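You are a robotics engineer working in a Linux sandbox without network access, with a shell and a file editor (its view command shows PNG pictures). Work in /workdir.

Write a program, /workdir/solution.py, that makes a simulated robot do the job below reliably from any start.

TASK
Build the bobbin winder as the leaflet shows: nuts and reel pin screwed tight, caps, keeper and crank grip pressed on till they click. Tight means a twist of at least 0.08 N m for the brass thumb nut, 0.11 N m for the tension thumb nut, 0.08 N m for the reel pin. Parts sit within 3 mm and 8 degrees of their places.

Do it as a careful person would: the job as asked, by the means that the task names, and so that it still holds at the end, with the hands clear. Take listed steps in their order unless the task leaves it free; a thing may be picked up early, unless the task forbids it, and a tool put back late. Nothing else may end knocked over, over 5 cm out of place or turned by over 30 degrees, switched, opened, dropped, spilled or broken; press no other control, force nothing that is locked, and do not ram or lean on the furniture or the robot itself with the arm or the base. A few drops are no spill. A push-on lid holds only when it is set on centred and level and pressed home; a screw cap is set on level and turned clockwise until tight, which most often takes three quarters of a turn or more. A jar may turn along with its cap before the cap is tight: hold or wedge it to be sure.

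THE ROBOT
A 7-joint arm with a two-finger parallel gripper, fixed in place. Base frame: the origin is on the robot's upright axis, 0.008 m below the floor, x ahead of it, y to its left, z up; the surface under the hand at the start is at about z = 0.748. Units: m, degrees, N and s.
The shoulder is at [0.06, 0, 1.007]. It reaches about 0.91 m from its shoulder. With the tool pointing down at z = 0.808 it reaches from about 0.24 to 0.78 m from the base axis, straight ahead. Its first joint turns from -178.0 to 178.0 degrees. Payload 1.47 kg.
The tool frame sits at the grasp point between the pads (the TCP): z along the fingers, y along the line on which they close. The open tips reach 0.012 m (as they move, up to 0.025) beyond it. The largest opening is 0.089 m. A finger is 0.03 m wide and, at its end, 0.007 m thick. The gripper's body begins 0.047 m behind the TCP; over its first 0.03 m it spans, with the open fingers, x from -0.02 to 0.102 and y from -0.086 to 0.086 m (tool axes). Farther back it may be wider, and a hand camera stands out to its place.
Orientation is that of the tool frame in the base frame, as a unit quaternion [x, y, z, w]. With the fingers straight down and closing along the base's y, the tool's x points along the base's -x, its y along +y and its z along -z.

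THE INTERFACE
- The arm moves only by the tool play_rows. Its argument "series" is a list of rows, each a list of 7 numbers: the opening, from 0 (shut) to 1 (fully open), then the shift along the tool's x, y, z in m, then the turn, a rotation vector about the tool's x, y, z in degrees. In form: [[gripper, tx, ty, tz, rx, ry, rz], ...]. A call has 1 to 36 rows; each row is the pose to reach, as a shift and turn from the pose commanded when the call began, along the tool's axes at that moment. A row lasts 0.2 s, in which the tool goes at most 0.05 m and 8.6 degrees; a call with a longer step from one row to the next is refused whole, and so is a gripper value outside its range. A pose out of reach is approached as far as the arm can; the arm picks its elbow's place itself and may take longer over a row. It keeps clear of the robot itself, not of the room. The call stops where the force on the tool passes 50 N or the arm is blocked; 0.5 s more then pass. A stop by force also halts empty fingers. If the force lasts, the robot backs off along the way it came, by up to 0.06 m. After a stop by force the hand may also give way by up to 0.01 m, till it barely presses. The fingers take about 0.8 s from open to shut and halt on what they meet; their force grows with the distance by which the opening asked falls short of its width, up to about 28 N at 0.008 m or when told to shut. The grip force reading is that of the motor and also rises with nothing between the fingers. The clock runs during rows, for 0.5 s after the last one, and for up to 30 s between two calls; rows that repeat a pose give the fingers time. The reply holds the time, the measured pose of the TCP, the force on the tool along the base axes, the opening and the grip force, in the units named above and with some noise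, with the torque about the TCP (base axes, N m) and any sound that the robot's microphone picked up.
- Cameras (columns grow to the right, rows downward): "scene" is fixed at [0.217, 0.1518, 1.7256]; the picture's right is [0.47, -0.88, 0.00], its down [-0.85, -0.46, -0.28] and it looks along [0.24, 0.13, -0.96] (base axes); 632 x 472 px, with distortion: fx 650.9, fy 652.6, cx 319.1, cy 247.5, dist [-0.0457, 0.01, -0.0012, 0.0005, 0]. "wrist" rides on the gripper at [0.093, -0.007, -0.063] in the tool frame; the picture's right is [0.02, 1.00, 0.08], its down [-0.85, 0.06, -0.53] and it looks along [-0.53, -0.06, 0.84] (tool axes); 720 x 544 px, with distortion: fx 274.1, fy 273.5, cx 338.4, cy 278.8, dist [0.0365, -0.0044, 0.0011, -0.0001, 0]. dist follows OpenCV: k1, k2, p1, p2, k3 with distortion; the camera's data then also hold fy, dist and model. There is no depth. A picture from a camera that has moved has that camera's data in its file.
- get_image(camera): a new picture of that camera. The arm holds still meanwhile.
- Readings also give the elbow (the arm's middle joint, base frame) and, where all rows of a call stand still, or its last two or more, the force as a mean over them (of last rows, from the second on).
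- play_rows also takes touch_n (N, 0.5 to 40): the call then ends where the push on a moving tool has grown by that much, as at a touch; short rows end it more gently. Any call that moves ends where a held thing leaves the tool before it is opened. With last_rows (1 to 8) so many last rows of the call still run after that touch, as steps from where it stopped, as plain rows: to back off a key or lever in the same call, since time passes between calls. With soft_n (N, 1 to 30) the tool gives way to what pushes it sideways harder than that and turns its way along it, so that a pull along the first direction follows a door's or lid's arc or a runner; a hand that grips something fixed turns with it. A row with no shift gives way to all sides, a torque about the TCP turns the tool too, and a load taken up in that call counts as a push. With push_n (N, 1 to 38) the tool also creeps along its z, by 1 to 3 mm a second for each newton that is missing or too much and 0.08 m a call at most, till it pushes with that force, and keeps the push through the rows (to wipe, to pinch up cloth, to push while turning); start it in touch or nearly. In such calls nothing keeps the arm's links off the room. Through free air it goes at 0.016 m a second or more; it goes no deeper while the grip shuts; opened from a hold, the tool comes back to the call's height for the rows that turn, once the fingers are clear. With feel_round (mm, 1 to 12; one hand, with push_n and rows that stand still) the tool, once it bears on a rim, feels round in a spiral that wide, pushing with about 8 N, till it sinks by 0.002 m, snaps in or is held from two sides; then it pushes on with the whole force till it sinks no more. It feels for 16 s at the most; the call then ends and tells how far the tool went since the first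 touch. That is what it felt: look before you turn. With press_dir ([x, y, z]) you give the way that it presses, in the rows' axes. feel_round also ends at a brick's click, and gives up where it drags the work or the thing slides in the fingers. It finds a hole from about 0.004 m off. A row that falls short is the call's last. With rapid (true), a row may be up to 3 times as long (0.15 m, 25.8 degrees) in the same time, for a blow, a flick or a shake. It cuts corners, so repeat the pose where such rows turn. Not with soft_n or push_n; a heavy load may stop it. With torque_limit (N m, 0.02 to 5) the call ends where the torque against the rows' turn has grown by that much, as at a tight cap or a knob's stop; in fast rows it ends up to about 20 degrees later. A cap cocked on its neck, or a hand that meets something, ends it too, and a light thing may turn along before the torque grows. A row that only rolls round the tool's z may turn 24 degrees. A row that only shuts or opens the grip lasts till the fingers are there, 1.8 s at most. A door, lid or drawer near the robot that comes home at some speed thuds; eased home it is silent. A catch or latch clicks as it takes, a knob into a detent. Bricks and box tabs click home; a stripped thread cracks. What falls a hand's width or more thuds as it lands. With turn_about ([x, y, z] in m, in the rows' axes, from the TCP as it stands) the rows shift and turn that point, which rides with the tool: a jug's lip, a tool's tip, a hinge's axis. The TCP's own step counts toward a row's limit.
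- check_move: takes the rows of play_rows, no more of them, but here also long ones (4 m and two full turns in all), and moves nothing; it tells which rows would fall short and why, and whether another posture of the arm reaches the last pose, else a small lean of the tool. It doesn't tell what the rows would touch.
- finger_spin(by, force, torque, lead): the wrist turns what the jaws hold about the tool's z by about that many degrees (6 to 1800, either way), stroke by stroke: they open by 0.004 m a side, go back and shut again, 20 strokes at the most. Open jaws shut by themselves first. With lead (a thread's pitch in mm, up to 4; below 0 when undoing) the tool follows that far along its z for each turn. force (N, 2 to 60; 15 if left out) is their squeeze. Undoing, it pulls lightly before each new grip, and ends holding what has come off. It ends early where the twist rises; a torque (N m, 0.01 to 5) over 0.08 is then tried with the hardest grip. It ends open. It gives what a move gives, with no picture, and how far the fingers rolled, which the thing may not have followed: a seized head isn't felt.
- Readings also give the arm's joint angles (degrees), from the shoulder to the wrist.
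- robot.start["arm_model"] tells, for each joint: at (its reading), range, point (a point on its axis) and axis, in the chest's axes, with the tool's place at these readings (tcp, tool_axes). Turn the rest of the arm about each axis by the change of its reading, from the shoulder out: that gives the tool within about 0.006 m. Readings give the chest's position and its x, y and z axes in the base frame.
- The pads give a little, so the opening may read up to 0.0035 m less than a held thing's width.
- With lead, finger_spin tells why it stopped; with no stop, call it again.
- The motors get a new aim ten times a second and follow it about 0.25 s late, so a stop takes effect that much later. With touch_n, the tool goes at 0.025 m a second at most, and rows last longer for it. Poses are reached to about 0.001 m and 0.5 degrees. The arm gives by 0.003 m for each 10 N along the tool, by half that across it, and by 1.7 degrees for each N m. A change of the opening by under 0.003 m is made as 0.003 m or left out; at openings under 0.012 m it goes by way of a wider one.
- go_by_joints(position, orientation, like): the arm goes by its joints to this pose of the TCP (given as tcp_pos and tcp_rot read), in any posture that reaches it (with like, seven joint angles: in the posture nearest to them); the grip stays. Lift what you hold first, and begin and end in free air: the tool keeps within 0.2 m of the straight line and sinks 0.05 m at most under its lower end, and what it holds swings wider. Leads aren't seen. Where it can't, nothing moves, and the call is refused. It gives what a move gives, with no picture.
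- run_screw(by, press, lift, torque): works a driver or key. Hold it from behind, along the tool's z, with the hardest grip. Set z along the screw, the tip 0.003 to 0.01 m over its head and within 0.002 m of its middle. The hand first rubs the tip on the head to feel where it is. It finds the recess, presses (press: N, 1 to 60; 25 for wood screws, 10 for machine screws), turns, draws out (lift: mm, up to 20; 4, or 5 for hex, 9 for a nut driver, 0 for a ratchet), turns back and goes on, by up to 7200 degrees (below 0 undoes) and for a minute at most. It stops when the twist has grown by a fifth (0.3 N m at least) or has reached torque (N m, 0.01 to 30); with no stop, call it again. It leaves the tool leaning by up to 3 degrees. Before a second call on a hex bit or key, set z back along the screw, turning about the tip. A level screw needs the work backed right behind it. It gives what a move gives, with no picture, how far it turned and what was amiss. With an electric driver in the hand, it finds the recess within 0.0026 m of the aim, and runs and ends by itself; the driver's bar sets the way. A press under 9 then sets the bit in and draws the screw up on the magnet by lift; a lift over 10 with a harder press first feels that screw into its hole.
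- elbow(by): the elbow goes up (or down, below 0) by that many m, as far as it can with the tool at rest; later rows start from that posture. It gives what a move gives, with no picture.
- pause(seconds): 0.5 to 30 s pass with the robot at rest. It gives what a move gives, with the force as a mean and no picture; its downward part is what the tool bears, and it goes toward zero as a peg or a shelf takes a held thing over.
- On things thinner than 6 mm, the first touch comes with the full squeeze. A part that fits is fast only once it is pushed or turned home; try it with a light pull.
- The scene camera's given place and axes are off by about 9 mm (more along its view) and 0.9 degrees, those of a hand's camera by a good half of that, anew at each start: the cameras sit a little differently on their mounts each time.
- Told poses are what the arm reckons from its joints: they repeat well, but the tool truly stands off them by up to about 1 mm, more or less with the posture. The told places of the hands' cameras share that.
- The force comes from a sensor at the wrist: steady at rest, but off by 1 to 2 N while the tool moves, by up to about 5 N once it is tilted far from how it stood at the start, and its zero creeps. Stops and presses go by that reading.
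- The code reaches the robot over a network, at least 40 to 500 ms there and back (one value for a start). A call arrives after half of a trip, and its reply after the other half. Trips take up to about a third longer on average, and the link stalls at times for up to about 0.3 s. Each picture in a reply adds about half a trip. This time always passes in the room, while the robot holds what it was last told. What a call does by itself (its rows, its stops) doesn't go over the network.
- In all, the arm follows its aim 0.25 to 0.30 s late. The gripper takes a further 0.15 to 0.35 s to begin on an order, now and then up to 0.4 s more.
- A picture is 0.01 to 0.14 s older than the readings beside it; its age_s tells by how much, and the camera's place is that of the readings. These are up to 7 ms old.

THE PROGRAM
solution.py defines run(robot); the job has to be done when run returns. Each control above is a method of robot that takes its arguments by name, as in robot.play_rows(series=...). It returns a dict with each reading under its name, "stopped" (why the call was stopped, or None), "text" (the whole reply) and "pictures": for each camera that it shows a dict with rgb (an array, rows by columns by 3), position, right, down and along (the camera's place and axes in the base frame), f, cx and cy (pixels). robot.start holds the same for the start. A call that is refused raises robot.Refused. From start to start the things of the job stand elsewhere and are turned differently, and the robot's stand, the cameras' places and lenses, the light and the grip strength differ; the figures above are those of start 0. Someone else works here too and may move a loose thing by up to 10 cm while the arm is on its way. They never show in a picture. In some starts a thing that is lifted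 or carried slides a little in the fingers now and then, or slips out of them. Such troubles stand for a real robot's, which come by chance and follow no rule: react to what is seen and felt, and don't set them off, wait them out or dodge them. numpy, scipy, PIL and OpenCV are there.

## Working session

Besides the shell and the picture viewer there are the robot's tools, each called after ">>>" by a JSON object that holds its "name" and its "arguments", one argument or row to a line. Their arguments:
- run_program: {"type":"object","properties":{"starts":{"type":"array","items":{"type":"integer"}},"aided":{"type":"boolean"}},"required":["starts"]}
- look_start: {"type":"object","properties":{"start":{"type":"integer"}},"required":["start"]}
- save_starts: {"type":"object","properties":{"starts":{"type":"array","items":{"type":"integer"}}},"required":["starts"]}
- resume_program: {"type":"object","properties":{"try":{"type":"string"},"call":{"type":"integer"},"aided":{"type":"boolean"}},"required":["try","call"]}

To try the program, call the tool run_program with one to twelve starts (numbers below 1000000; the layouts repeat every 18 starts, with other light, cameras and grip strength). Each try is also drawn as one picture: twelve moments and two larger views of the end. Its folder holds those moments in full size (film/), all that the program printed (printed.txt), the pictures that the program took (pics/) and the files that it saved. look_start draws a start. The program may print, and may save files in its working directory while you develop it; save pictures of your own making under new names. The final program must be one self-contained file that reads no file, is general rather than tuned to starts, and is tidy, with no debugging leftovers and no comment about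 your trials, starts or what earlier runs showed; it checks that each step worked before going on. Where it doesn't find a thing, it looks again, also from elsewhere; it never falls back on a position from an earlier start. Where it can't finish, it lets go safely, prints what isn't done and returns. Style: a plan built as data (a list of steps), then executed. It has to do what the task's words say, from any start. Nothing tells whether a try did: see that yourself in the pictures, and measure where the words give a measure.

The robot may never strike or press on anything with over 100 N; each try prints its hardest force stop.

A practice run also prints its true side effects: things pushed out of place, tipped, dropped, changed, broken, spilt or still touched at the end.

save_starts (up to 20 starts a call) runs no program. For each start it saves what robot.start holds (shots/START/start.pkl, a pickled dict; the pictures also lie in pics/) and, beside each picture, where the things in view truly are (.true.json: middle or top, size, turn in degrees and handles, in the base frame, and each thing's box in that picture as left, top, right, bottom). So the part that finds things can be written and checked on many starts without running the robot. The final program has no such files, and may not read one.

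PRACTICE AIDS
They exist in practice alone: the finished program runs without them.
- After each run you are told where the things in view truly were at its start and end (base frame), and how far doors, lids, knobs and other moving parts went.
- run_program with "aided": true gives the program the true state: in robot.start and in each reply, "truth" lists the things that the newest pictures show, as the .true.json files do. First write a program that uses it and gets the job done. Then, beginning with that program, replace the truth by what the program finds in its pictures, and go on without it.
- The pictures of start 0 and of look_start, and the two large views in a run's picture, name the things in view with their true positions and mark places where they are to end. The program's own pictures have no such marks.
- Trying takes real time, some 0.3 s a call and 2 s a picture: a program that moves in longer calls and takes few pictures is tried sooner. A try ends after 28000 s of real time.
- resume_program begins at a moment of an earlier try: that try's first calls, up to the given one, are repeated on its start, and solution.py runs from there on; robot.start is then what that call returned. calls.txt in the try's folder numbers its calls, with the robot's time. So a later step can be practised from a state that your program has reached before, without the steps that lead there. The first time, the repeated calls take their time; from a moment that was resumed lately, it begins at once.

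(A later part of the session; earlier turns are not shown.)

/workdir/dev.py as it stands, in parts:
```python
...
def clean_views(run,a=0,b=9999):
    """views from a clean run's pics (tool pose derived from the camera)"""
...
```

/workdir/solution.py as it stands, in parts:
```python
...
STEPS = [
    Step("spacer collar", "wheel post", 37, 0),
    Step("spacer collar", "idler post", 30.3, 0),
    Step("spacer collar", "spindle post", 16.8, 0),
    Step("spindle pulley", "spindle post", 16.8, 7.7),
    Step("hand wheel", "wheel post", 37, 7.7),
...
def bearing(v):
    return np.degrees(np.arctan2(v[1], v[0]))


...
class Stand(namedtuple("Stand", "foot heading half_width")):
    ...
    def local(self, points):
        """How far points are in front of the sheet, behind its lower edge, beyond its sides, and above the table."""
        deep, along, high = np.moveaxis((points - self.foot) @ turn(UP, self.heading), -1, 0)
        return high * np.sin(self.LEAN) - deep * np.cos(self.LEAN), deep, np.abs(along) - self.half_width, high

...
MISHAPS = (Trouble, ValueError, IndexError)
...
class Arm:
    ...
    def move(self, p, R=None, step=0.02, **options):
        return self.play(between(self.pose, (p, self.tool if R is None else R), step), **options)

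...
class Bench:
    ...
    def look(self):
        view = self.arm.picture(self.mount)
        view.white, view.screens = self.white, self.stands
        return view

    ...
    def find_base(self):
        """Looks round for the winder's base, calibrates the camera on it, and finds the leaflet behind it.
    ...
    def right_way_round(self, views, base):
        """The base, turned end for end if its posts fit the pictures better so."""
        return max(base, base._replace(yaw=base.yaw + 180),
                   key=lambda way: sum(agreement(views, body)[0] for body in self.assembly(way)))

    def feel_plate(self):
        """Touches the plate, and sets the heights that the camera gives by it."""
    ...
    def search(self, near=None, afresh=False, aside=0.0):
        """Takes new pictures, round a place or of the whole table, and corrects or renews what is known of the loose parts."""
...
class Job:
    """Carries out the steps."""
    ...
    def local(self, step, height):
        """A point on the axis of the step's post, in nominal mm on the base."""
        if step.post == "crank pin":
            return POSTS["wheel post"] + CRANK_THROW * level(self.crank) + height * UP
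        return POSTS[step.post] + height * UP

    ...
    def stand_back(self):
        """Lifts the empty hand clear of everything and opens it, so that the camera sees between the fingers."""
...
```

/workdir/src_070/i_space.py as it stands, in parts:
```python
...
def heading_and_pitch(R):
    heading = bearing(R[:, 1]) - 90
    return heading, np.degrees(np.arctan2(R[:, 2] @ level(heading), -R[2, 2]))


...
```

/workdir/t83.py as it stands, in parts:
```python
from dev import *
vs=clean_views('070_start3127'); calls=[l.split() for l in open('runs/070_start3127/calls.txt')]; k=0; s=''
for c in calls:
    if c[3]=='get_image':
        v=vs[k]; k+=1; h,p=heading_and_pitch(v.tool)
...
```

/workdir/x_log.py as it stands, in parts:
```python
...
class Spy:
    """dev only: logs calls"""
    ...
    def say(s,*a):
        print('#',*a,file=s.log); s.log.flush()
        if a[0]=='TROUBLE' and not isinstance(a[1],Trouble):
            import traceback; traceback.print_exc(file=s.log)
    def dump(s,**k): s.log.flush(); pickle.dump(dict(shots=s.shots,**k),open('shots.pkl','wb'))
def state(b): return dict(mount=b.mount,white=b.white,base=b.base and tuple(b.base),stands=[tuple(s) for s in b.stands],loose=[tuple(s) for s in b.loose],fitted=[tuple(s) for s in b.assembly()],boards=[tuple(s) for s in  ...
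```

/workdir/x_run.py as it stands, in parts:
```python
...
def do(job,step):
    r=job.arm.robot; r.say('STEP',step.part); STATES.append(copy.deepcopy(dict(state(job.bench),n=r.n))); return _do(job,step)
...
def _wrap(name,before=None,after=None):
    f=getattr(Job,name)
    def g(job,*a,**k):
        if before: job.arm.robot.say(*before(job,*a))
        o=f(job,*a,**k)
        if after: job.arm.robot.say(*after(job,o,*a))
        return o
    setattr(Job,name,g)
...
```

```bash
cd /workdir && cat > x_t2.py <<'EOF'
_wrap('drag',before=lambda j,b:('drag',b.name,b.middle*1e3,'tilt %.0f'%b.tilt,'axis %.0f'%bearing(b.axis)))
_wrap('locate',after=lambda j,o,n:('located',n,o.middle*1e3,'tilt %.0f'%o.tilt,'axis %.0f'%bearing(o.axis),'missing',j.bench.missing,[(x.name[:8],np.round(x.middle*1e3).tolist(),round(x.tilt)) for x in j.bench.loose if 'pin' in x.name]))
FROM,TO,TRIES=8,9,3
def run(robot):
    robot=Spy(robot); job=Job(robot); b=job.bench; JOBS.append(job)
    try:
        job.arm.move(job.arm.tcp*[.8,.8,1]+[0,0,.08]); b.find_base()
        for s in STEPS[:FROM]: b.built.append((s.part,job.local(s,s.seat)))
        b.base=b.right_way_round([b.look()],b.base); robot.say('base',b.base)
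        b.feel_plate(); job.stand_back(); b.missing=[s.part for s in STEPS[FROM:]]+["pin holder"]; b.search()
        for x in b.loose: robot.say('found',x.name,x.middle*1e3,'tilt %.0f'%x.tilt)
        for s in STEPS[FROM:TO]: job.do(s)
    except MISHAPS as e: print(e)
    finally: robot.dump(states=STATES,**state(b))
EOF
cat src/*.py x_log.py x_run.py x_t2.py > solution.py && python3 -m py_compile solution.py
```

```text
(no output)
```

>>> {"name": "resume_program", "arguments": {
  "try": "070_start3127",
  "call": 353
}}

```text
start 3127: the program ran to its end; ended at 1140 s after 138 calls; force stops 0; side effects: none; picture: runs/071_start3127/film.png
truly, at the start (base frame, m): winder base middle [0.504, 0.22, 0.758], turned -3.0 degrees; spacer collar middle [0.721, 0.519, 0.736], turned -40.0 degrees; spacer collar middle [0.611, 0.554, 0.736], turned -149.0 degrees; spacer collar middle [0.495, 0.322, 0.736], turned 103.0 degrees; hand wheel middle [0.491, 0.453, 0.752], turned -70.0 degrees; idler wheel middle [0.625, 0.364, 0.739], turned -59.0 degrees; spindle pulley middle [0.601, 0.435, 0.755], turned -151.0 degrees; bobbin middle [0.462, 0.36, 0.738], turned -7.0 degrees; tension disc middle [0.448, 0.067, 0.747], turned -94.0 degrees; tension disc middle [0.447, -0.003, 0.747], turned -73.0 degrees; tension spring middle [0.648, 0.244, 0.738], turned -13.0 degrees; felt washer middle [0.566, -0.005, 0.747], turned -74.0 degrees; thread reel middle [0.748, -0.019, 0.756], turned 126.0 degrees; brass thumb nut middle [0.569, 0.328, 0.738], turned -43.0 degrees; crank grip middle [0.661, 0.177, 0.739], turned -15.0 degrees; idler cap middle [0.447, 0.525, 0.744], turned 12.0 degrees
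truly, at the end (base frame, m): winder base middle [0.504, 0.22, 0.758], turned -3.0 degrees; spacer collar middle [0.513, 0.22, 0.75], turned -127.0 degrees; hand wheel middle [0.431, 0.224, 0.768], turned -3.0 degrees; idler wheel middle [0.484, 0.221, 0.762], turned -123.0 degrees; spindle pulley middle [0.513, 0.22, 0.771], turned 30.0 degrees; bobbin middle [0.462, 0.36, 0.738], turned -7.0 degrees; tension disc middle [0.447, -0.003, 0.747], turned -73.0 degrees; tension spring middle [0.648, 0.244, 0.738], turned -13.0 degrees; thread reel middle [0.748, -0.019, 0.756], turned 126.0 degrees; brass thumb nut middle [0.432, 0.224, 0.781], turned -22.0 degrees; crank grip middle [0.455, 0.223, 0.778], turned 14.0 degrees; idler cap middle [0.484, 0.221, 0.776], turned -12.0 degrees; bobbin keeper middle [0.433, 0.152, 0.739], turned 56.0 degrees; reel pin middle [0.633, 0.064, 0.778], turned -91.0 degrees; reel cap middle [0.581, 0.141, 0.738], turned 66.0 degrees; winder parts board middle [0.511, 0.031, 0.741], turned -91.0 degrees
```

```bash
cd /workdir && cp sol_070.py solution.py; cat runs/071_start3127/printed.txt; grep -n -A400 'STEP' runs/071_start3127/log.txt | grep -v PIC | cut -c1-250 | head -70; grep '^#' runs/071_start3127/log.txt | head -20 | cut -c1-200
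```

```text
66:# STEP crank grip
67-54 t960 r110 play_rows {'series': (3, [1.0, 0.0001, -0.0001, -0.0354, 0.0, 0.0, 0.0])} [0.6286, 0.1861, 0.8567] h-240 p-0 F [0.2, 0.1, 0.3] T [0.0, 0.02, 0.0] w 0.0888 0.0 J13,30,6 joints allow a turn about the tool's z of: [130.0, -280.0]
68-55 t961 r111 play_rows {'series': (2, [1.0, 0.0, 0.0, 0.0, 0.0, 0.0, 0.0])} [0.6287, 0.1861, 0.8569] h-240 p-0 F [0.3, 0.1, 0.5] T [0.0, 0.04, 0.0] w 0.0888 0.1 J13,30,6 mean force: [0.25, -0.03, 0.35] joints allow a turn about the tool's z of: [1
69-56 t966 r114 play_rows {'series': (22, [1.0, -0.1098, 0.1316, 0.0153, -0.0, -0.4392, -150.0009])} [0.4601, 0.2158, 0.8411] h-90 p-0 F [0.5, 0.4, 0.3] T [-0.04, 0.07, 0.0] w 0.0888 0.1 J-4,9,33 joints allow a turn about the tool's z of: [230.0, -15
71-58 t972 r118 play_rows {'series': (23, [1.0, 0.0123, -0.0089, -0.004, -0.3949, 0.0724, 164.4213])} [0.4511, 0.2276, 0.8452] h-254 p-0 F [0.3, 0.2, 0.2] T [-0.02, 0.05, 0.0] w 0.0888 0.0 J11,7,19 joints allow a turn about the tool's z of: [70.0, -3
72-59 t974 r119 play_rows {'series': (3, [1.0, -0.0017, 0.0002, 0.0045, 0.1626, -0.3251, 15.6872])} [0.4499, 0.229, 0.8407] h-270 p-0 F [0.3, -0.2, 0.3] T [0.04, 0.05, 0.0] w 0.0888 0.1 J12,7,17 joints allow a turn about the tool's z of: [50.0, -340.
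74-# crank -1.2
75-# located crank grip [668.23 127.32 739.7 ] tilt 88 axis -99 missing [] [('reel pin', [633.0, 64.0, 777.0], 0)]
76-# drag crank grip [668.23 127.32 739.7 ] tilt 88 axis -99
77-61 t977 r123 play_rows {'series': (2, [1.0, 0.0, -0.0, -0.0165, 0.0, 0.0, 0.0])} [0.4504, 0.2291, 0.857] h-270 p-0 F [0.2, -0.3, 0.2] T [0.06, 0.03, 0.0] w 0.0888 0.0 J12,5,17 joints allow a turn about the tool's z of: [50.0, -300.0]
78-62 t979 r124 play_rows {'series': (2, [0.0, 0.0, 0.0, 0.0, 0.0, 0.0, 0.0])} [0.4504, 0.2292, 0.8568] h-270 p-0 F [0.1, -0.2, 0.1] T [0.04, 0.02, 0.0] w 0.0 19.2 J12,5,17 mean force: [0.19, -0.13, 0.1] joints allow a turn about the tool's z of: [50
79-63 t983 r126 play_rows {'series': (14, [0.0, 0.0998, -0.2139, 0.0688, 15.4563, 37.6092, -43.1921])} [0.6648, 0.1295, 0.7893] h-225 p-40 F [0.1, 0.3, 0.0] T [-0.03, 0.01, -0.03] w 0.0 18.9 J17,36,3 joints allow a turn about the tool's z of: [60.0, 
80-64 t987 r129 play_rows {'series': (19, [0.0, -0.0119, 0.0003, 0.0145, -0.104, 0.3115, -0.0433]), 'touch_n': 2.5} [0.6643, 0.1293, 0.7746] h-225 p-40 F [0.4, 0.0, 0.3] T [0.0, 0.04, -0.04] w 0.0 19.1 J18,38,2 joints allow a turn about the tool's z 
81-65 t990 r131 play_rows {'series': (11, [0.0, -0.0229, -0.0001, -0.0193, -0.0861, -0.1357, 0.1419]), 'push_n': 3, 'press_dir': [-0.644599184578649, -0.00044433858600251286, 0.7645205646702786]} [0.6428, 0.1507, 0.7688] h-225 p-40 F [0.3, -0.1, 0.1]
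82-66 t991 r132 play_rows {'series': (1, [0.0, 0.0, 0.0, 0.0, 0.0, 0.0, 0.0])} [0.643, 0.1506, 0.769] h-225 p-40 F [0.2, -0.1, 0.2] T [0.04, 0.04, -0.01] w 0.0 18.9 J20,37,3 mean force: [0.28, -0.11, 0.17] joints allow a turn about the tool's z of: [
83-67 t994 r133 play_rows {'series': (8, [0.0, 0.0564, -0.0001, -0.0678, 0.0, 0.0, 0.0])} [0.6423, 0.1509, 0.8571] h-225 p-40 F [0.4, 0.0, -0.1] T [0.0, 0.04, -0.04] w 0.0 19.6 J19,26,6 joints allow a turn about the tool's z of: [70.0, -290.0]
84-68 t996 r134 play_rows {'series': (2, [1.0, 0.0, 0.0, 0.0, 0.0, 0.0, 0.0])} [0.6425, 0.1509, 0.8569] h-225 p-40 F [0.3, 0.1, 0.1] T [0.01, 0.05, -0.04] w 0.0888 0.1 J19,26,6 mean force: [0.33, -0.01, -0.05] joints allow a turn about the tool's z o
85-69 t998 r135 play_rows {'series': (8, [1.0, -0.0731, -0.0565, -0.0185, 0.0204, -19.7509, -0.1545])} [0.6355, 0.2393, 0.8242] h-225 p-20 F [0.3, -0.1, 0.2] T [0.04, 0.04, -0.01] w 0.0888 0.1 J16,36,14 joints allow a turn about the tool's z of: [130
87-71 t1001 r137 play_rows {'series': (7, [1.0, 0.0252, 0.06, -0.0226, 0.1837, -20.0257, 0.0994])} [0.6042, 0.1849, 0.8542] h-225 p-0 F [0.2, -0.2, 0.2] T [0.03, 0.04, 0.0] w 0.0888 0.1 J0,28,23 joints allow a turn about the tool's z of: [110.0, -270
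89-73 t1004 r140 play_rows {'series': (7, [1.0, 0.0588, 0.0602, -0.0, -0.0438, -0.1058, -0.0282])} [0.603, 0.1007, 0.8547] h-225 p-0 F [0.2, 0.0, 0.1] T [0.01, 0.03, 0.0] w 0.0888 0.1 J-10,24,23 joints allow a turn about the tool's z of: [120.0, -270
91-75 t1008 r144 play_rows {'series': (16, [1.0, 0.0826, -0.0124, -0.0294, -0.0689, -0.1662, 89.9717])} [0.6701, 0.0516, 0.8836] h45 p0 F [0.2, 0.0, 0.1] T [0.01, 0.04, 0.0] w 0.0888 0.0 J0,32,7 joints allow a turn about the tool's z of: [40.0, -340.
93-77 t1019 r154 play_rows {'series': (26, [1.0, 0.0116, 0.0325, -0.1099, -0.3381, 0.4322, -163.8644])} [0.6387, 0.0656, 0.9939] h-151 p0 F [0.2, -0.1, 0.1] T [0.03, 0.04, -0.01] w 0.0888 0.0 J-19,24,33 joints allow a turn about the tool's z of: [200
94-78 t1022 r155 play_rows {'series': (10, [1.0, -0.0034, -0.0057, 0.1418, 0.2009, 0.116, -30.9269])} [0.6328, 0.0691, 0.8515] h-120 p-0 F [0.2, 0.1, 0.2] T [0.01, 0.03, -0.01] w 0.0888 0.1 J-22,32,35 joints allow a turn about the tool's z of: [230.0
96-80 t1028 r159 play_rows {'series': (22, [1.0, 0.0986, -0.0704, 0.0596, -0.1199, 0.0692, 119.7456])} [0.6214, 0.1891, 0.7924] h-240 p-0 F [0.2, -0.2, 0.1] T [0.04, 0.03, 0.0] w 0.0888 0.1 J5,36,15 joints allow a turn about the tool's z of: [130.0, 
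98-# located crank grip [662.33 128.72 739.9 ] tilt 87 axis -107 missing [] [('reel pin', [633.0, 64.0, 777.0], 0)]
99-# take crank grip 0 [] hold [-19.03   0.    30.93] [66. 20.]
100-82 t1032 r165 play_rows {'series': (6, [1.0, 0.0, 0.0003, -0.0648, 0.0, 0.0, 0.0])} [0.6211, 0.1889, 0.8575] h-240 p0 F [0.5, 0.0, 0.1] T [0.01, 0.08, -0.01] w 0.0888 0.1 J4,30,16 joints allow a turn about the tool's z of: [100.0, -290.0]
101-83 t1034 r166 play_rows {'series': (2, [0.2747, 0.0, 0.0, 0.0, 0.0, 0.0, 0.0])} [0.6214, 0.1888, 0.8573] h-240 p0 F [0.1, -0.2, 0.1] T [0.03, 0.02, -0.01] w 0.0252 0.0 J4,30,16 mean force: [0.13, -0.24, 0.05] joints allow a turn about the tool's 
102-84 t1036 r167 elbow {'by': 0.2} [0.6214, 0.1888, 0.8573] h-240 p0 F [0.1, -0.1, 0.2] T [0.02, 0.02, -0.01] w 0.0252 0.1 J4,30,16 out of reach, approached as far as the arm can: row 1
103-85 t1039 r169 play_rows {'series': (13, [0.2747, 0.0871, 0.0139, 0.071, 9.531, -18.5433, 53.0999])} [0.6531, 0.1066, 0.7863] h66 p20 F [0.0, 0.0, 0.4] T [0.0, 0.02, 0.0] w 0.0252 0.1 J-7,34,15 joints allow a turn about the tool's z of: [90.0, -33
105-# seen [-1.5  -0.82]
106-87 t1042 r171 play_rows {'series': (6, [0.2747, 0.0015, 0.0012, 0.0155, -0.1021, 0.1477, 0.0874]), 'touch_n': 5} [0.6536, 0.111, 0.7712] h66 p20 F [-0.1, -0.3, 0.3] T [0.04, -0.01, 0.0] w 0.0252 0.1 J-7,36,15 joints allow a turn about the tool's 
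107-88 t1043 r173 play_rows {'series': (5, [0.2747, 0.0003, -0.0001, 0.0099, -0.1347, -0.0085, 0.0932]), 'touch_n': 5} [0.654, 0.1134, 0.7617] h67 p20 F [0.2, 0.0, 0.5] T [-0.01, 0.05, 0.01] w 0.0252 0.0 J-6,37,14 joints allow a turn about the tool's
108-89 t1045 r174 play_rows {'series': (2, [0.0, 0.0, 0.0, 0.0, 0.0, 0.0, 0.0])} [0.6549, 0.1135, 0.7621] h67 p20 F [0.1, -0.3, 0.4] T [0.03, 0.01, 0.0] w 0.0144 27.6 J-6,37,14 mean force: [0.06, -0.15, 0.43] joints allow a turn about the tool's z of
109-90 t1046 r175 play_rows {'series': (3, [0.0, -0.0084, 0.0001, -0.0236, 0.0, 0.0, 0.0])} [0.6545, 0.1137, 0.7866] h67 p20 F [0.0, -0.3, 0.3] T [0.04, 0.0, 0.0] w 0.0144 27.9 J-6,34,14 joints allow a turn about the tool's z of: [80.0, -330.0]
110-91 t1047 r176 elbow {'by': 0.2} [0.6546, 0.1139, 0.7865] h67 p20 F [0.1, -0.2, 0.1] T [0.03, 0.02, 0.01] w 0.0144 28.0 J-6,34,14 out of reach, approached as far as the arm can: row 1
111-92 t1051 r181 play_rows {'series': (15, [0.0, -0.0919, 0.1536, 0.0141, 12.77, 77.2215, -33.9432])} [0.5511, 0.2588, 0.8049] h-260 p-60 F [0.5, -0.1, -0.3] T [-0.02, 0.03, -0.08] w 0.0144 27.8 J49,57,-4 joints allow a turn about the tool's z of: [
112-93 t1055 r185 play_rows {'series': (26, [0.0, -0.0434, 0.0012, 0.0251, -0.1023, 0.2421, -0.4157]), 'touch_n': 3} [0.5509, 0.2592, 0.7828] h-260 p-60 F [0.3, 0.1, 0.1] T [-0.05, 0.02, -0.06] w 0.0144 28.2 J48,60,-4 joints allow a turn about the to
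113-94 t1056 r188 play_rows {'series': (2, [0.2747, 0.0, 0.0, 0.0, 0.0, 0.0, 0.0])} [0.551, 0.2592, 0.7828] h-260 p-60 F [0.4, 0.2, -0.3] T [-0.04, 0.02, -0.07] w 0.024 0.0 J48,60,-4 mean force: [0.41, 0.09, -0.21] joints allow a turn about the tool'
114-95 t1058 r189 play_rows {'series': (4, [0.2747, 0.0358, 0.0, -0.0208, 0.0, 0.0, 0.0])} [0.5508, 0.2583, 0.8241] h-260 p-60 F [0.4, -0.2, -0.7] T [-0.06, 0.02, -0.07] w 0.024 0.1 J49,55,-4 joints allow a turn about the tool's z of: [40.0, -320.0]
115-96 t1060 r190 play_rows {'series': (3, [0.2747, 0.0286, 0.0, -0.0166, 0.0, 0.0, 0.0])} [0.5502, 0.2584, 0.8569] h-260 p-60 F [0.6, -0.1, -0.2] T [-0.01, 0.04, -0.09] w 0.024 0.1 J49,52,-5 joints allow a turn about the tool's z of: [40.0, -320.0]
116-97 t1062 r191 play_rows {'series': (2, [1.0, 0.0, 0.0, 0.0, 0.0, 0.0, 0.0])} [0.5504, 0.2584, 0.8569] h-260 p-60 F [0.6, 0.0, -0.2] T [-0.02, 0.04, -0.09] w 0.0888 0.0 J49,52,-5 mean force: [0.6, 0.09, -0.22] joints allow a turn about the tool's 
117-98 t1065 r193 play_rows {'series': (11, [1.0, -0.0228, -0.0424, -0.0342, 2.7494, -59.886, -4.6896])} [0.5865, 0.3064, 0.8548] h-255 p-0 F [0.2, -0.2, 0.2] T [0.04, 0.02, -0.01] w 0.0888 0.3 J21,33,11 joints allow a turn about the tool's z of: [70
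119-100 t1068 r195 play_rows {'series': (7, [1.0, -0.0232, 0.083, 0.0006, 0.1121, -0.2305, -0.0463])} [0.4992, 0.3073, 0.8538] h-255 p0 F [0.3, -0.2, 0.3] T [0.04, 0.04, 0.0] w 0.0888 0.0 J22,20,13 joints allow a turn about the tool's z of: [70.0, -3
121-102 t1070 r197 play_rows {'series': (7, [1.0, 0.0818, 0.022, -0.0011, -0.2939, 0.37, -0.0463])} [0.499, 0.2224, 0.8543] h-255 p-0 F [0.3, -0.1, 0.3] T [0.03, 0.04, -0.01] w 0.0888 0.0 J16,12,10 joints allow a turn about the tool's z of: [70.0, -3
123-104 t1073 r200 play_rows {'series': (7, [1.0, 0.0229, -0.0817, 0.0002, -0.0486, -0.2515, -0.1372])} [0.5847, 0.2215, 0.8541] h-255 p0 F [0.1, 0.0, 0.1] T [0.01, 0.02, -0.01] w 0.0888 0.0 J13,26,11 joints allow a turn about the tool's z of: [80.0,
125-# located crank grip [552.18 242.69 760.09] tilt 0 axis 0 missing [] [('reel pin', [633.0, 64.0, 777.0], 0)]
126-# take crank grip 0 [] hold [ 0.    0.   31.24] [-260.    0.]
127-106 t1079 r208 play_rows {'series': (1, [1.0, -0.0, 0.0, -0.0031, 0.0, 0.0, 0.0])} [0.5844, 0.2215, 0.8576] h-255 p0 F [-0.1, -0.1, 0.1] T [0.03, -0.02, -0.01] w 0.0888 0.1 J13,26,11 joints allow a turn about the tool's z of: [80.0, -310.0]
128-107 t1081 r209 play_rows {'series': (2, [0.2747, 0.0, 0.0, 0.0, 0.0, 0.0, 0.0])} [0.5842, 0.2214, 0.8572] h-255 p0 F [0.0, -0.1, 0.1] T [0.02, 0.0, -0.01] w 0.024 0.1 J13,26,11 mean force: [0.01, -0.14, 0.13] joints allow a turn about the tool's 
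129-108 t1083 r210 play_rows {'series': (6, [0.2747, -0.0288, 0.0251, 0.0431, 0.309, 0.1899, 5.2053])} [0.5523, 0.2438, 0.8145] h-260 p-0 F [0.2, -0.2, 0.3] T [0.04, 0.04, -0.01] w 0.024 0.1 J16,26,10 joints allow a turn about the tool's z of: [70.0,
131-# seen [-0.07  0.1 ]
132-110 t1086 r213 play_rows {'series': (9, [0.2747, 0.0009, 0.0005, 0.0264, -0.3228, -0.0282, 0.1395]), 'touch_n': 5} [0.5522, 0.242, 0.7884] h-260 p-0 F [0.4, 0.1, 0.4] T [0.01, 0.05, -0.01] w 0.024 0.1 J17,29,9 joints allow a turn about the tool's
133-111 t1088 r214 play_rows {'series': (6, [0.2747, -0.0008, -0.0001, 0.0103, 0.1019, -0.235, 0.1395]), 'touch_n': 5} [0.5517, 0.2427, 0.7777] h-260 p0 F [0.5, -0.2, -0.2] T [0.04, 0.08, -0.01] w 0.024 0.1 J17,30,9 joints allow a turn about the tool
134-112 t1089 r215 play_rows {'series': (2, [0.0, 0.0, 0.0, 0.0, 0.0, 0.0, 0.0])} [0.5516, 0.2427, 0.7775] h-260 p0 F [0.3, 0.0, 0.1] T [0.02, 0.04, 0.0] w 0.0139 27.9 J17,30,9 mean force: [0.3, -0.11, 0.19] joints allow a turn about the tool's z of:
135-113 t1091 r217 play_rows {'series': (3, [0.0, -0.0001, 0.0002, -0.025, 0.0, 0.0, 0.0])} [0.5515, 0.2431, 0.8032] h-260 p0 F [0.3, -0.1, 0.1] T [0.03, 0.04, -0.01] w 0.0139 27.7 J17,27,10 joints allow a turn about the tool's z of: [100.0, -320.0]
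136-114 t1094 r221 play_rows {'series': (14, [0.0, 0.0047, 0.0992, -0.0306, 0.1298, 0.3133, -76.2554])} [0.4546, 0.2215, 0.8339] h-184 p-0 F [0.3, -0.2, 0.1] T [0.04, 0.04, -0.01] w 0.0139 28.3 J7,8,22 joints allow a turn about the tool's z of: [140.
138-116 t1097 r225 play_rows {'series': (8, [0.0, 0.0003, -0.0005, 0.0154, -0.2374, -0.4234, -0.0382]), 'touch_n': 5} [0.4551, 0.222, 0.8181] h-184 p0 F [0.3, -0.2, 0.3] T [0.04, 0.04, 0.0] w 0.0139 28.0 J7,11,21 joints allow a turn about the tool's 
139-117 t1101 r232 play_rows {'series': (13, [0.0, 0.0, -0.0001, 0.025, 0.1221, 0.0229, -0.0005]), 'touch_n': 5} [0.4554, 0.2224, 0.7965] h-184 p0 F [0.3, 0.0, 1.3] T [0.03, 0.05, -0.01] w 0.0139 28.0 J8,14,21 joints allow a turn about the tool's z o
140-# left 0.29
141-118 t1102 r235 play_rows {'series': (1, [0.0, -0.0, 0.0, -0.0015, 0.0, 0.0, 0.0])} [0.455, 0.2222, 0.7974] h-184 p0 F [0.0, 0.0, 0.0] T [0.01, 0.02, -0.01] w 0.0139 28.3 J8,14,21 joints allow a turn about the tool's z of: [140.0, -250.0]
142-119 t1104 r240 play_rows {'series': (2, [0.2409, 0.0, 0.0, 0.0, 0.0, 0.0, 0.0])} [0.455, 0.2222, 0.7975] h-184 p0 F [0.2, -0.1, 0.2] T [0.02, 0.03, -0.01] w 0.0209 0.0 J8,14,21 mean force: [0.16, -0.06, 0.05] joints allow a turn about the tool's 
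143-120 t1105 r241 play_rows {'series': (4, [0.2409, -0.0001, 0.0, -0.0374, 0.0, 0.0, 0.0])} [0.4546, 0.2217, 0.8349] h-184 p0 F [0.1, -0.1, 0.0] T [0.03, 0.01, -0.01] w 0.0209 0.0 J7,8,22 joints allow a turn about the tool's z of: [140.0, -250.0]
144-121 t1107 r242 play_rows {'series': (2, [0.0, 0.0, 0.0, 0.0, 0.0, 0.0, 0.0])} [0.4546, 0.2218, 0.8347] h-184 p0 F [0.0, -0.2, 0.1] T [0.04, 0.0, -0.01] w 0.0 22.3 J7,9,22 mean force: [0.03, -0.11, 0.05] joints allow a turn about the tool's z of: 
145-122 t1110 r244 play_rows {'series': (13, [0.0, 0.0004, -0.0003, 0.0025, 0.0794, 0.0946, 76.216])} [0.4549, 0.2222, 0.8322] h-260 p0 F [0.2, -0.1, 0.2] T [0.03, 0.03, -0.01] w 0.0 22.1 J14,8,14 joints allow a turn about the tool's z of: [60.0, -32
146-123 t1113 r248 play_rows {'series': (10, [0.0, 0.0002, -0.0001, 0.019, -0.0141, 0.1614, -0.1834]), 'touch_n': 4} [0.456, 0.2222, 0.8164] h-260 p-0 F [0.3, 0.2, 1.4] T [0.03, 0.03, -0.01] w 0.0 22.1 J15,11,14 joints allow a turn about the tool's z
147-124 t1115 r252 play_rows {'series': (3, [0.0, -0.0, 0.001, 0.004, 0.0, 0.0, 0.0])} [0.4563, 0.2227, 0.8159] h-260 p-0 F [0.2, -0.7, 7.0] T [0.0, 0.04, -0.01] w 0.0 22.0 J15,11,14 joints allow a turn about the tool's z of: [60.0, -330.0]
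148-125 t1116 r256 play_rows {'series': (3, [0.0, 0.0006, 0.0014, 0.004, 0.0, 0.0, 0.0])} [0.4563, 0.2224, 0.8148] h-260 p-0 F [-0.5, -0.2, 11.7] T [0.03, 0.08, -0.01] w 0.0 21.9 J15,11,14 joints allow a turn about the tool's z of: [60.0, -330.0] hea
149-126 t1117 r261 play_rows {'series': (3, [0.0, 0.0002, 0.0015, 0.004, 0.0, 0.0, 0.0])} [0.4561, 0.2225, 0.8146] h-260 p-0 F [0.4, -0.9, 16.4] T [0.02, 0.05, 0.01] w 0.0 22.4 J15,11,14 joints allow a turn about the tool's z of: [60.0, -330.0]
150-127 t1119 r265 play_rows {'series': (2, [0.0, 0.0001, -0.0002, -0.0196, 0.0, 0.0, 0.0])} [0.4517, 0.2203, 0.8229] h-260 p-0 F [0.0, 0.0, 0.1] T [0.02, 0.0, -0.01] w 0.0 22.4 J15,9,14 joints allow a turn about the tool's z of: [60.0, -330.0]
# base Base(top=array([0.5 , 0.22, 0.75]), yaw=np.float64(357.11292008436897), scale=np.float64(1.028257698996258))
# found crank grip [668.23 127.32 739.7 ] tilt 88
# found bobbin [461.45 359.95 738.19] tilt 0
# found bobbin keeper [432.81 151.96 738.86] tilt 0
# found tension disc [446.73  -3.2  747.09] tilt 0
# found tension disc [447.66  66.54 747.09] tilt 0
# found tension spring [648.01 243.79 738.24] tilt 0
# found tension thumb nut [644.06   2.06 743.49] tilt 0
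# found reel pin [632.59  63.77 777.11] tilt 0
# found felt washer [565.87  -4.82 747.55] tilt 0
# found thread reel [747.35 -18.8  756.24] tilt 0
# found reel cap [580.54 140.87 738.35] tilt 0
# STEP crank grip
# crank -1.2
# located crank grip [668.23 127.32 739.7 ] tilt 88 axis -99 missing [] [('reel pin', [633.0, 64.0, 777.0], 0)]
# drag crank grip [668.23 127.32 739.7 ] tilt 88 axis -99
# located crank grip [662.33 128.72 739.9 ] tilt 87 axis -107 missing [] [('reel pin', [633.0, 64.0, 777.0], 0)]
# take crank grip 0 [] hold [-19.03   0.    30.93] [66. 20.]
# seen [-1.5  -0.82]
# located crank grip [552.18 242.69 760.09] tilt 0 axis 0 missing [] [('reel pin', [633.0, 64.0, 777.0], 0)]
```

```bash
cd /workdir && cat > t84.py <<'EOF'
from dev import *
vs=clean_views('070_start3127'); calls=[l.split() for l in open('runs/070_start3127/calls.txt')]; k=0; s=''
out=[]
for c in calls:
    if c[3]=='get_image':
        v=vs[k]; k+=1; h,p=heading_and_pitch(v.tool)
        if 556<=v.n<=795: out.append(f"{s}#{c[0]} pic{v.n} {np.round(v.tcp*1e3).astype(int).tolist()} {round(h)} {round(p)}".replace(', ',','))
        s=''
    else: s+=c[3][0]+str(round(float(c[1])-t) if k else '')+' '
    t=float(c[1])
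print(' | '.join(out))
EOF
python3 t84.py; sed -n 1,400p src/g_find.py | grep -n "^def \|^class \|    def "
```

```text
p5 p2 p7 p3 p3 p1 p2 p2 p3 #506 pic556 [677,197,880] -30 0 | p3 #508 pic558 [649,144,850] -60 0 | p2 #510 pic560 [641,54,849] -75 0 | p3 #512 pic562 [677,113,879] -30 0 | p8 #514 pic564 [637,58,847] -120 0 | p6 #516 pic566 [623,192,816] -240 0 | p4 p2 p3 #520 pic570 [658,109,783] 67 20 | p2 p2 p2 p6 p2 #526 pic576 [463,207,835] -90 0 | p6 p1 #529 pic580 [448,237,836] -270 0 | p2 p1 p4 #533 pic584 [639,182,831] -195 -20 | p2 #535 pic586 [590,172,849] -195 0 | p2 #537 pic588 [590,87,849] -195 0 | p3 #539 pic590 [611,134,817] -210 -20 | p6 p1 p4 #543 pic594 [356,-20,849] -210 0 | p3 #545 pic596 [486,-20,849] -210 0 | p3 #547 pic598 [605,-21,849] -210 0 | p2 #549 pic600 [651,-24,817] -210 -20 | p3 #551 pic602 [607,138,849] -210 0 | p3 #553 pic604 [487,140,848] -210 0 | p3 #555 pic606 [357,141,848] -210 0 | p3 #557 pic608 [358,301,849] -210 0 | p3 #559 pic610 [488,299,850] -210 0 | p3 #561 pic612 [608,299,849] -210 0 | p3 #563 pic614 [635,460,846] -180 -20 | p2 #565 pic616 [607,440,850] -180 0 | p3 #567 pic618 [488,441,848] -180 0 | p3 #569 pic620 [358,442,849] -180 0 | p14 #571 pic623 [619,1,787] -120 0 | p6 #573 pic625 [624,115,816] -240 0 | p5 p2 e1 p2 #578 pic630 [648,109,781] -258 -10 | p2 p2 p2 p2 p2 p6 #585 pic637 [462,207,835] -90 0 | p6 p1 #588 pic640 [447,237,835] -270 0 | p2 p1 p3 #592 pic644 [663,100,880] 45 0 | p3 #594 pic646 [607,162,850] -270 0 | p2 #596 pic648 [605,76,849] -270 0 | p2 #598 pic650 [681,25,848] 60 0 | p10 p1 #601 pic653 [636,58,847] -120 0 | p6 #603 pic656 [623,191,815] -240 0 | p5 p2 e1 p7 p4 p3 p1 p2 p2 p3 #614 pic667 [677,197,879] -30 0 | p3 #616 pic669 [649,142,850] -60 0 | p2 #618 pic671 [641,53,850] -75 0 | p3 #620 pic673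 [676,112,879] -30 0 | p8 #622 pic675 [636,59,848] -120 1 | p6 #624 pic677 [620,195,786] -240 0 | p4 #626 pic679 [608,132,792] -255 0 | p7 #628 pic681 [638,-4,792] -90 0 | p7 #630 pic683 [682,-27,791] -180 -20 | p2 #632 pic686 [682,-26,790] -180 -20 | p3 p1 p4 #636 pic690 [355,17,850] -180 0 | p3 #638 pic692 [485,16,849] -180 0 | p3 #640 pic694 [605,16,849] -180 0 | p2 #642 pic696 [676,-26,850] -180 0 | p3 #644 pic698 [606,176,848] -180 0 | p3 #646 pic700 [487,176,849] -180 0 | p3 #648 pic702 [356,176,849] -180 0 | p3 #650 pic704 [357,337,849] -180 0 | p3 #652 pic706 [487,337,849] -180 0 | p3 #654 pic708 [607,335,850] -180 0 | p3 #656 pic710 [649,486,817] -165 -20 | p2 #658 pic712 [572,476,850] -165 0 | p2 #660 pic714 [492,487,849] -165 0 | p3 #662 pic716 [361,489,850] -165 0 | p15 #664 pic718 [634,58,846] -120 0 | p6 #666 pic720 [619,195,786] -240 0 | p8 #668 pic722 [641,-2,786] -105 0 | p6 #670 pic725 [625,118,816] -240 0 | p3 p1 p4 #674 pic729 [366,50,849] -240 0 | p3 #676 pic731 [496,50,849] -240 0 | p3 #678 pic733 [617,49,850] -240 0 | p3 #680 pic735 [677,-6,850] -195 0 | p3 #682 pic737 [605,176,848] -180 0 | p3 #684 pic739 [486,176,849] -180 0 | p3 #686 pic741 [356,177,850] -180 0 | p3 #688 pic743 [358,337,849] -180 0 | p3 #690 pic745 [486,336,850] -180 0 | p3 #692 pic747 [607,336,849] -180 0 | p3 #694 pic749 [649,486,817] -165 -20 | p2 #696 pic751 [573,476,848] -165 0 | p2 #698 pic753 [491,487,849] -165 0 | p3 #700 pic755 [362,489,850] -165 0 | p35 #702 pic757 [634,59,846] -120 0 | p6 #704 pic760 [619,196,786] -240 0 | p8 p2 #707 pic763 [639,70,852] -30 0 | p6 #709 pic765 [571,70,792] -195 0 | p6 #711 pic767 [641,0,786] -105 0 | p6 #713 pic769 [626,119,816] -240 0 | p5 #715 pic771 [440,89,794] 90 0 | p6 p2 #718 pic774 [454,44,795] -90 0 | p14 p2 #721 pic777 [625,121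,824] 90 0 | p6 p2 #724 pic780 [639,6,824] -90 0 | p14 p2 e2 p6 p5 p5 p3 p2 p2 p2 p2 #736 pic793 [668,126,850] 30 0 | p3 #738 pic795 [600,167,849] 90 -1
55:def in_hsv(colours):
61:def likeness(hsv, finish):
70:def best_views(views, point, count=4):
76:def edge_agreement(view, points, tangents, shifts):
87:def coil_agreement(view, spring, shifts):
98:def colour_agreement(view, body, shifts):
119:def agreement(views, body, shifts=np.zeros((1, 3))):
136:class Plan:
139:    def __init__(self, views, middle, heading, half_sizes, allowed, ground):
144:    def point(self, index):
147:    def grounded(self, sighting):
153:    def relief(self, body, count):
166:    def blend(self, height):
176:    def layer(self, height):
186:    def discs(self, radius, height, finish):
196:    def blots(self, radius, height, finish):
201:    def rods(self, length, radius, height, finish):
216:    def mat(self):
223:    def peaks(self, pattern, radius, heights, finish):
231:class Board(namedtuple("Board", "middle heading half_sizes")):
232:    def beyond(self, points):
237:def find_boards(plan):
264:def lattice(*stations):
269:def slide(views, body, shifts):
275:def settle(views, body, turning=0.0):
283:def signs_of_hole(views, cap):
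295:def signs_of_seam(views, grip):
305:def hole_end_first(views, cap):
311:def spot_upright(plan, name, scale, count):
326:def spot_fallen(plan, name, scale, places, tilts):
346:def share_out(sightings, wanted, least=0.15):
```

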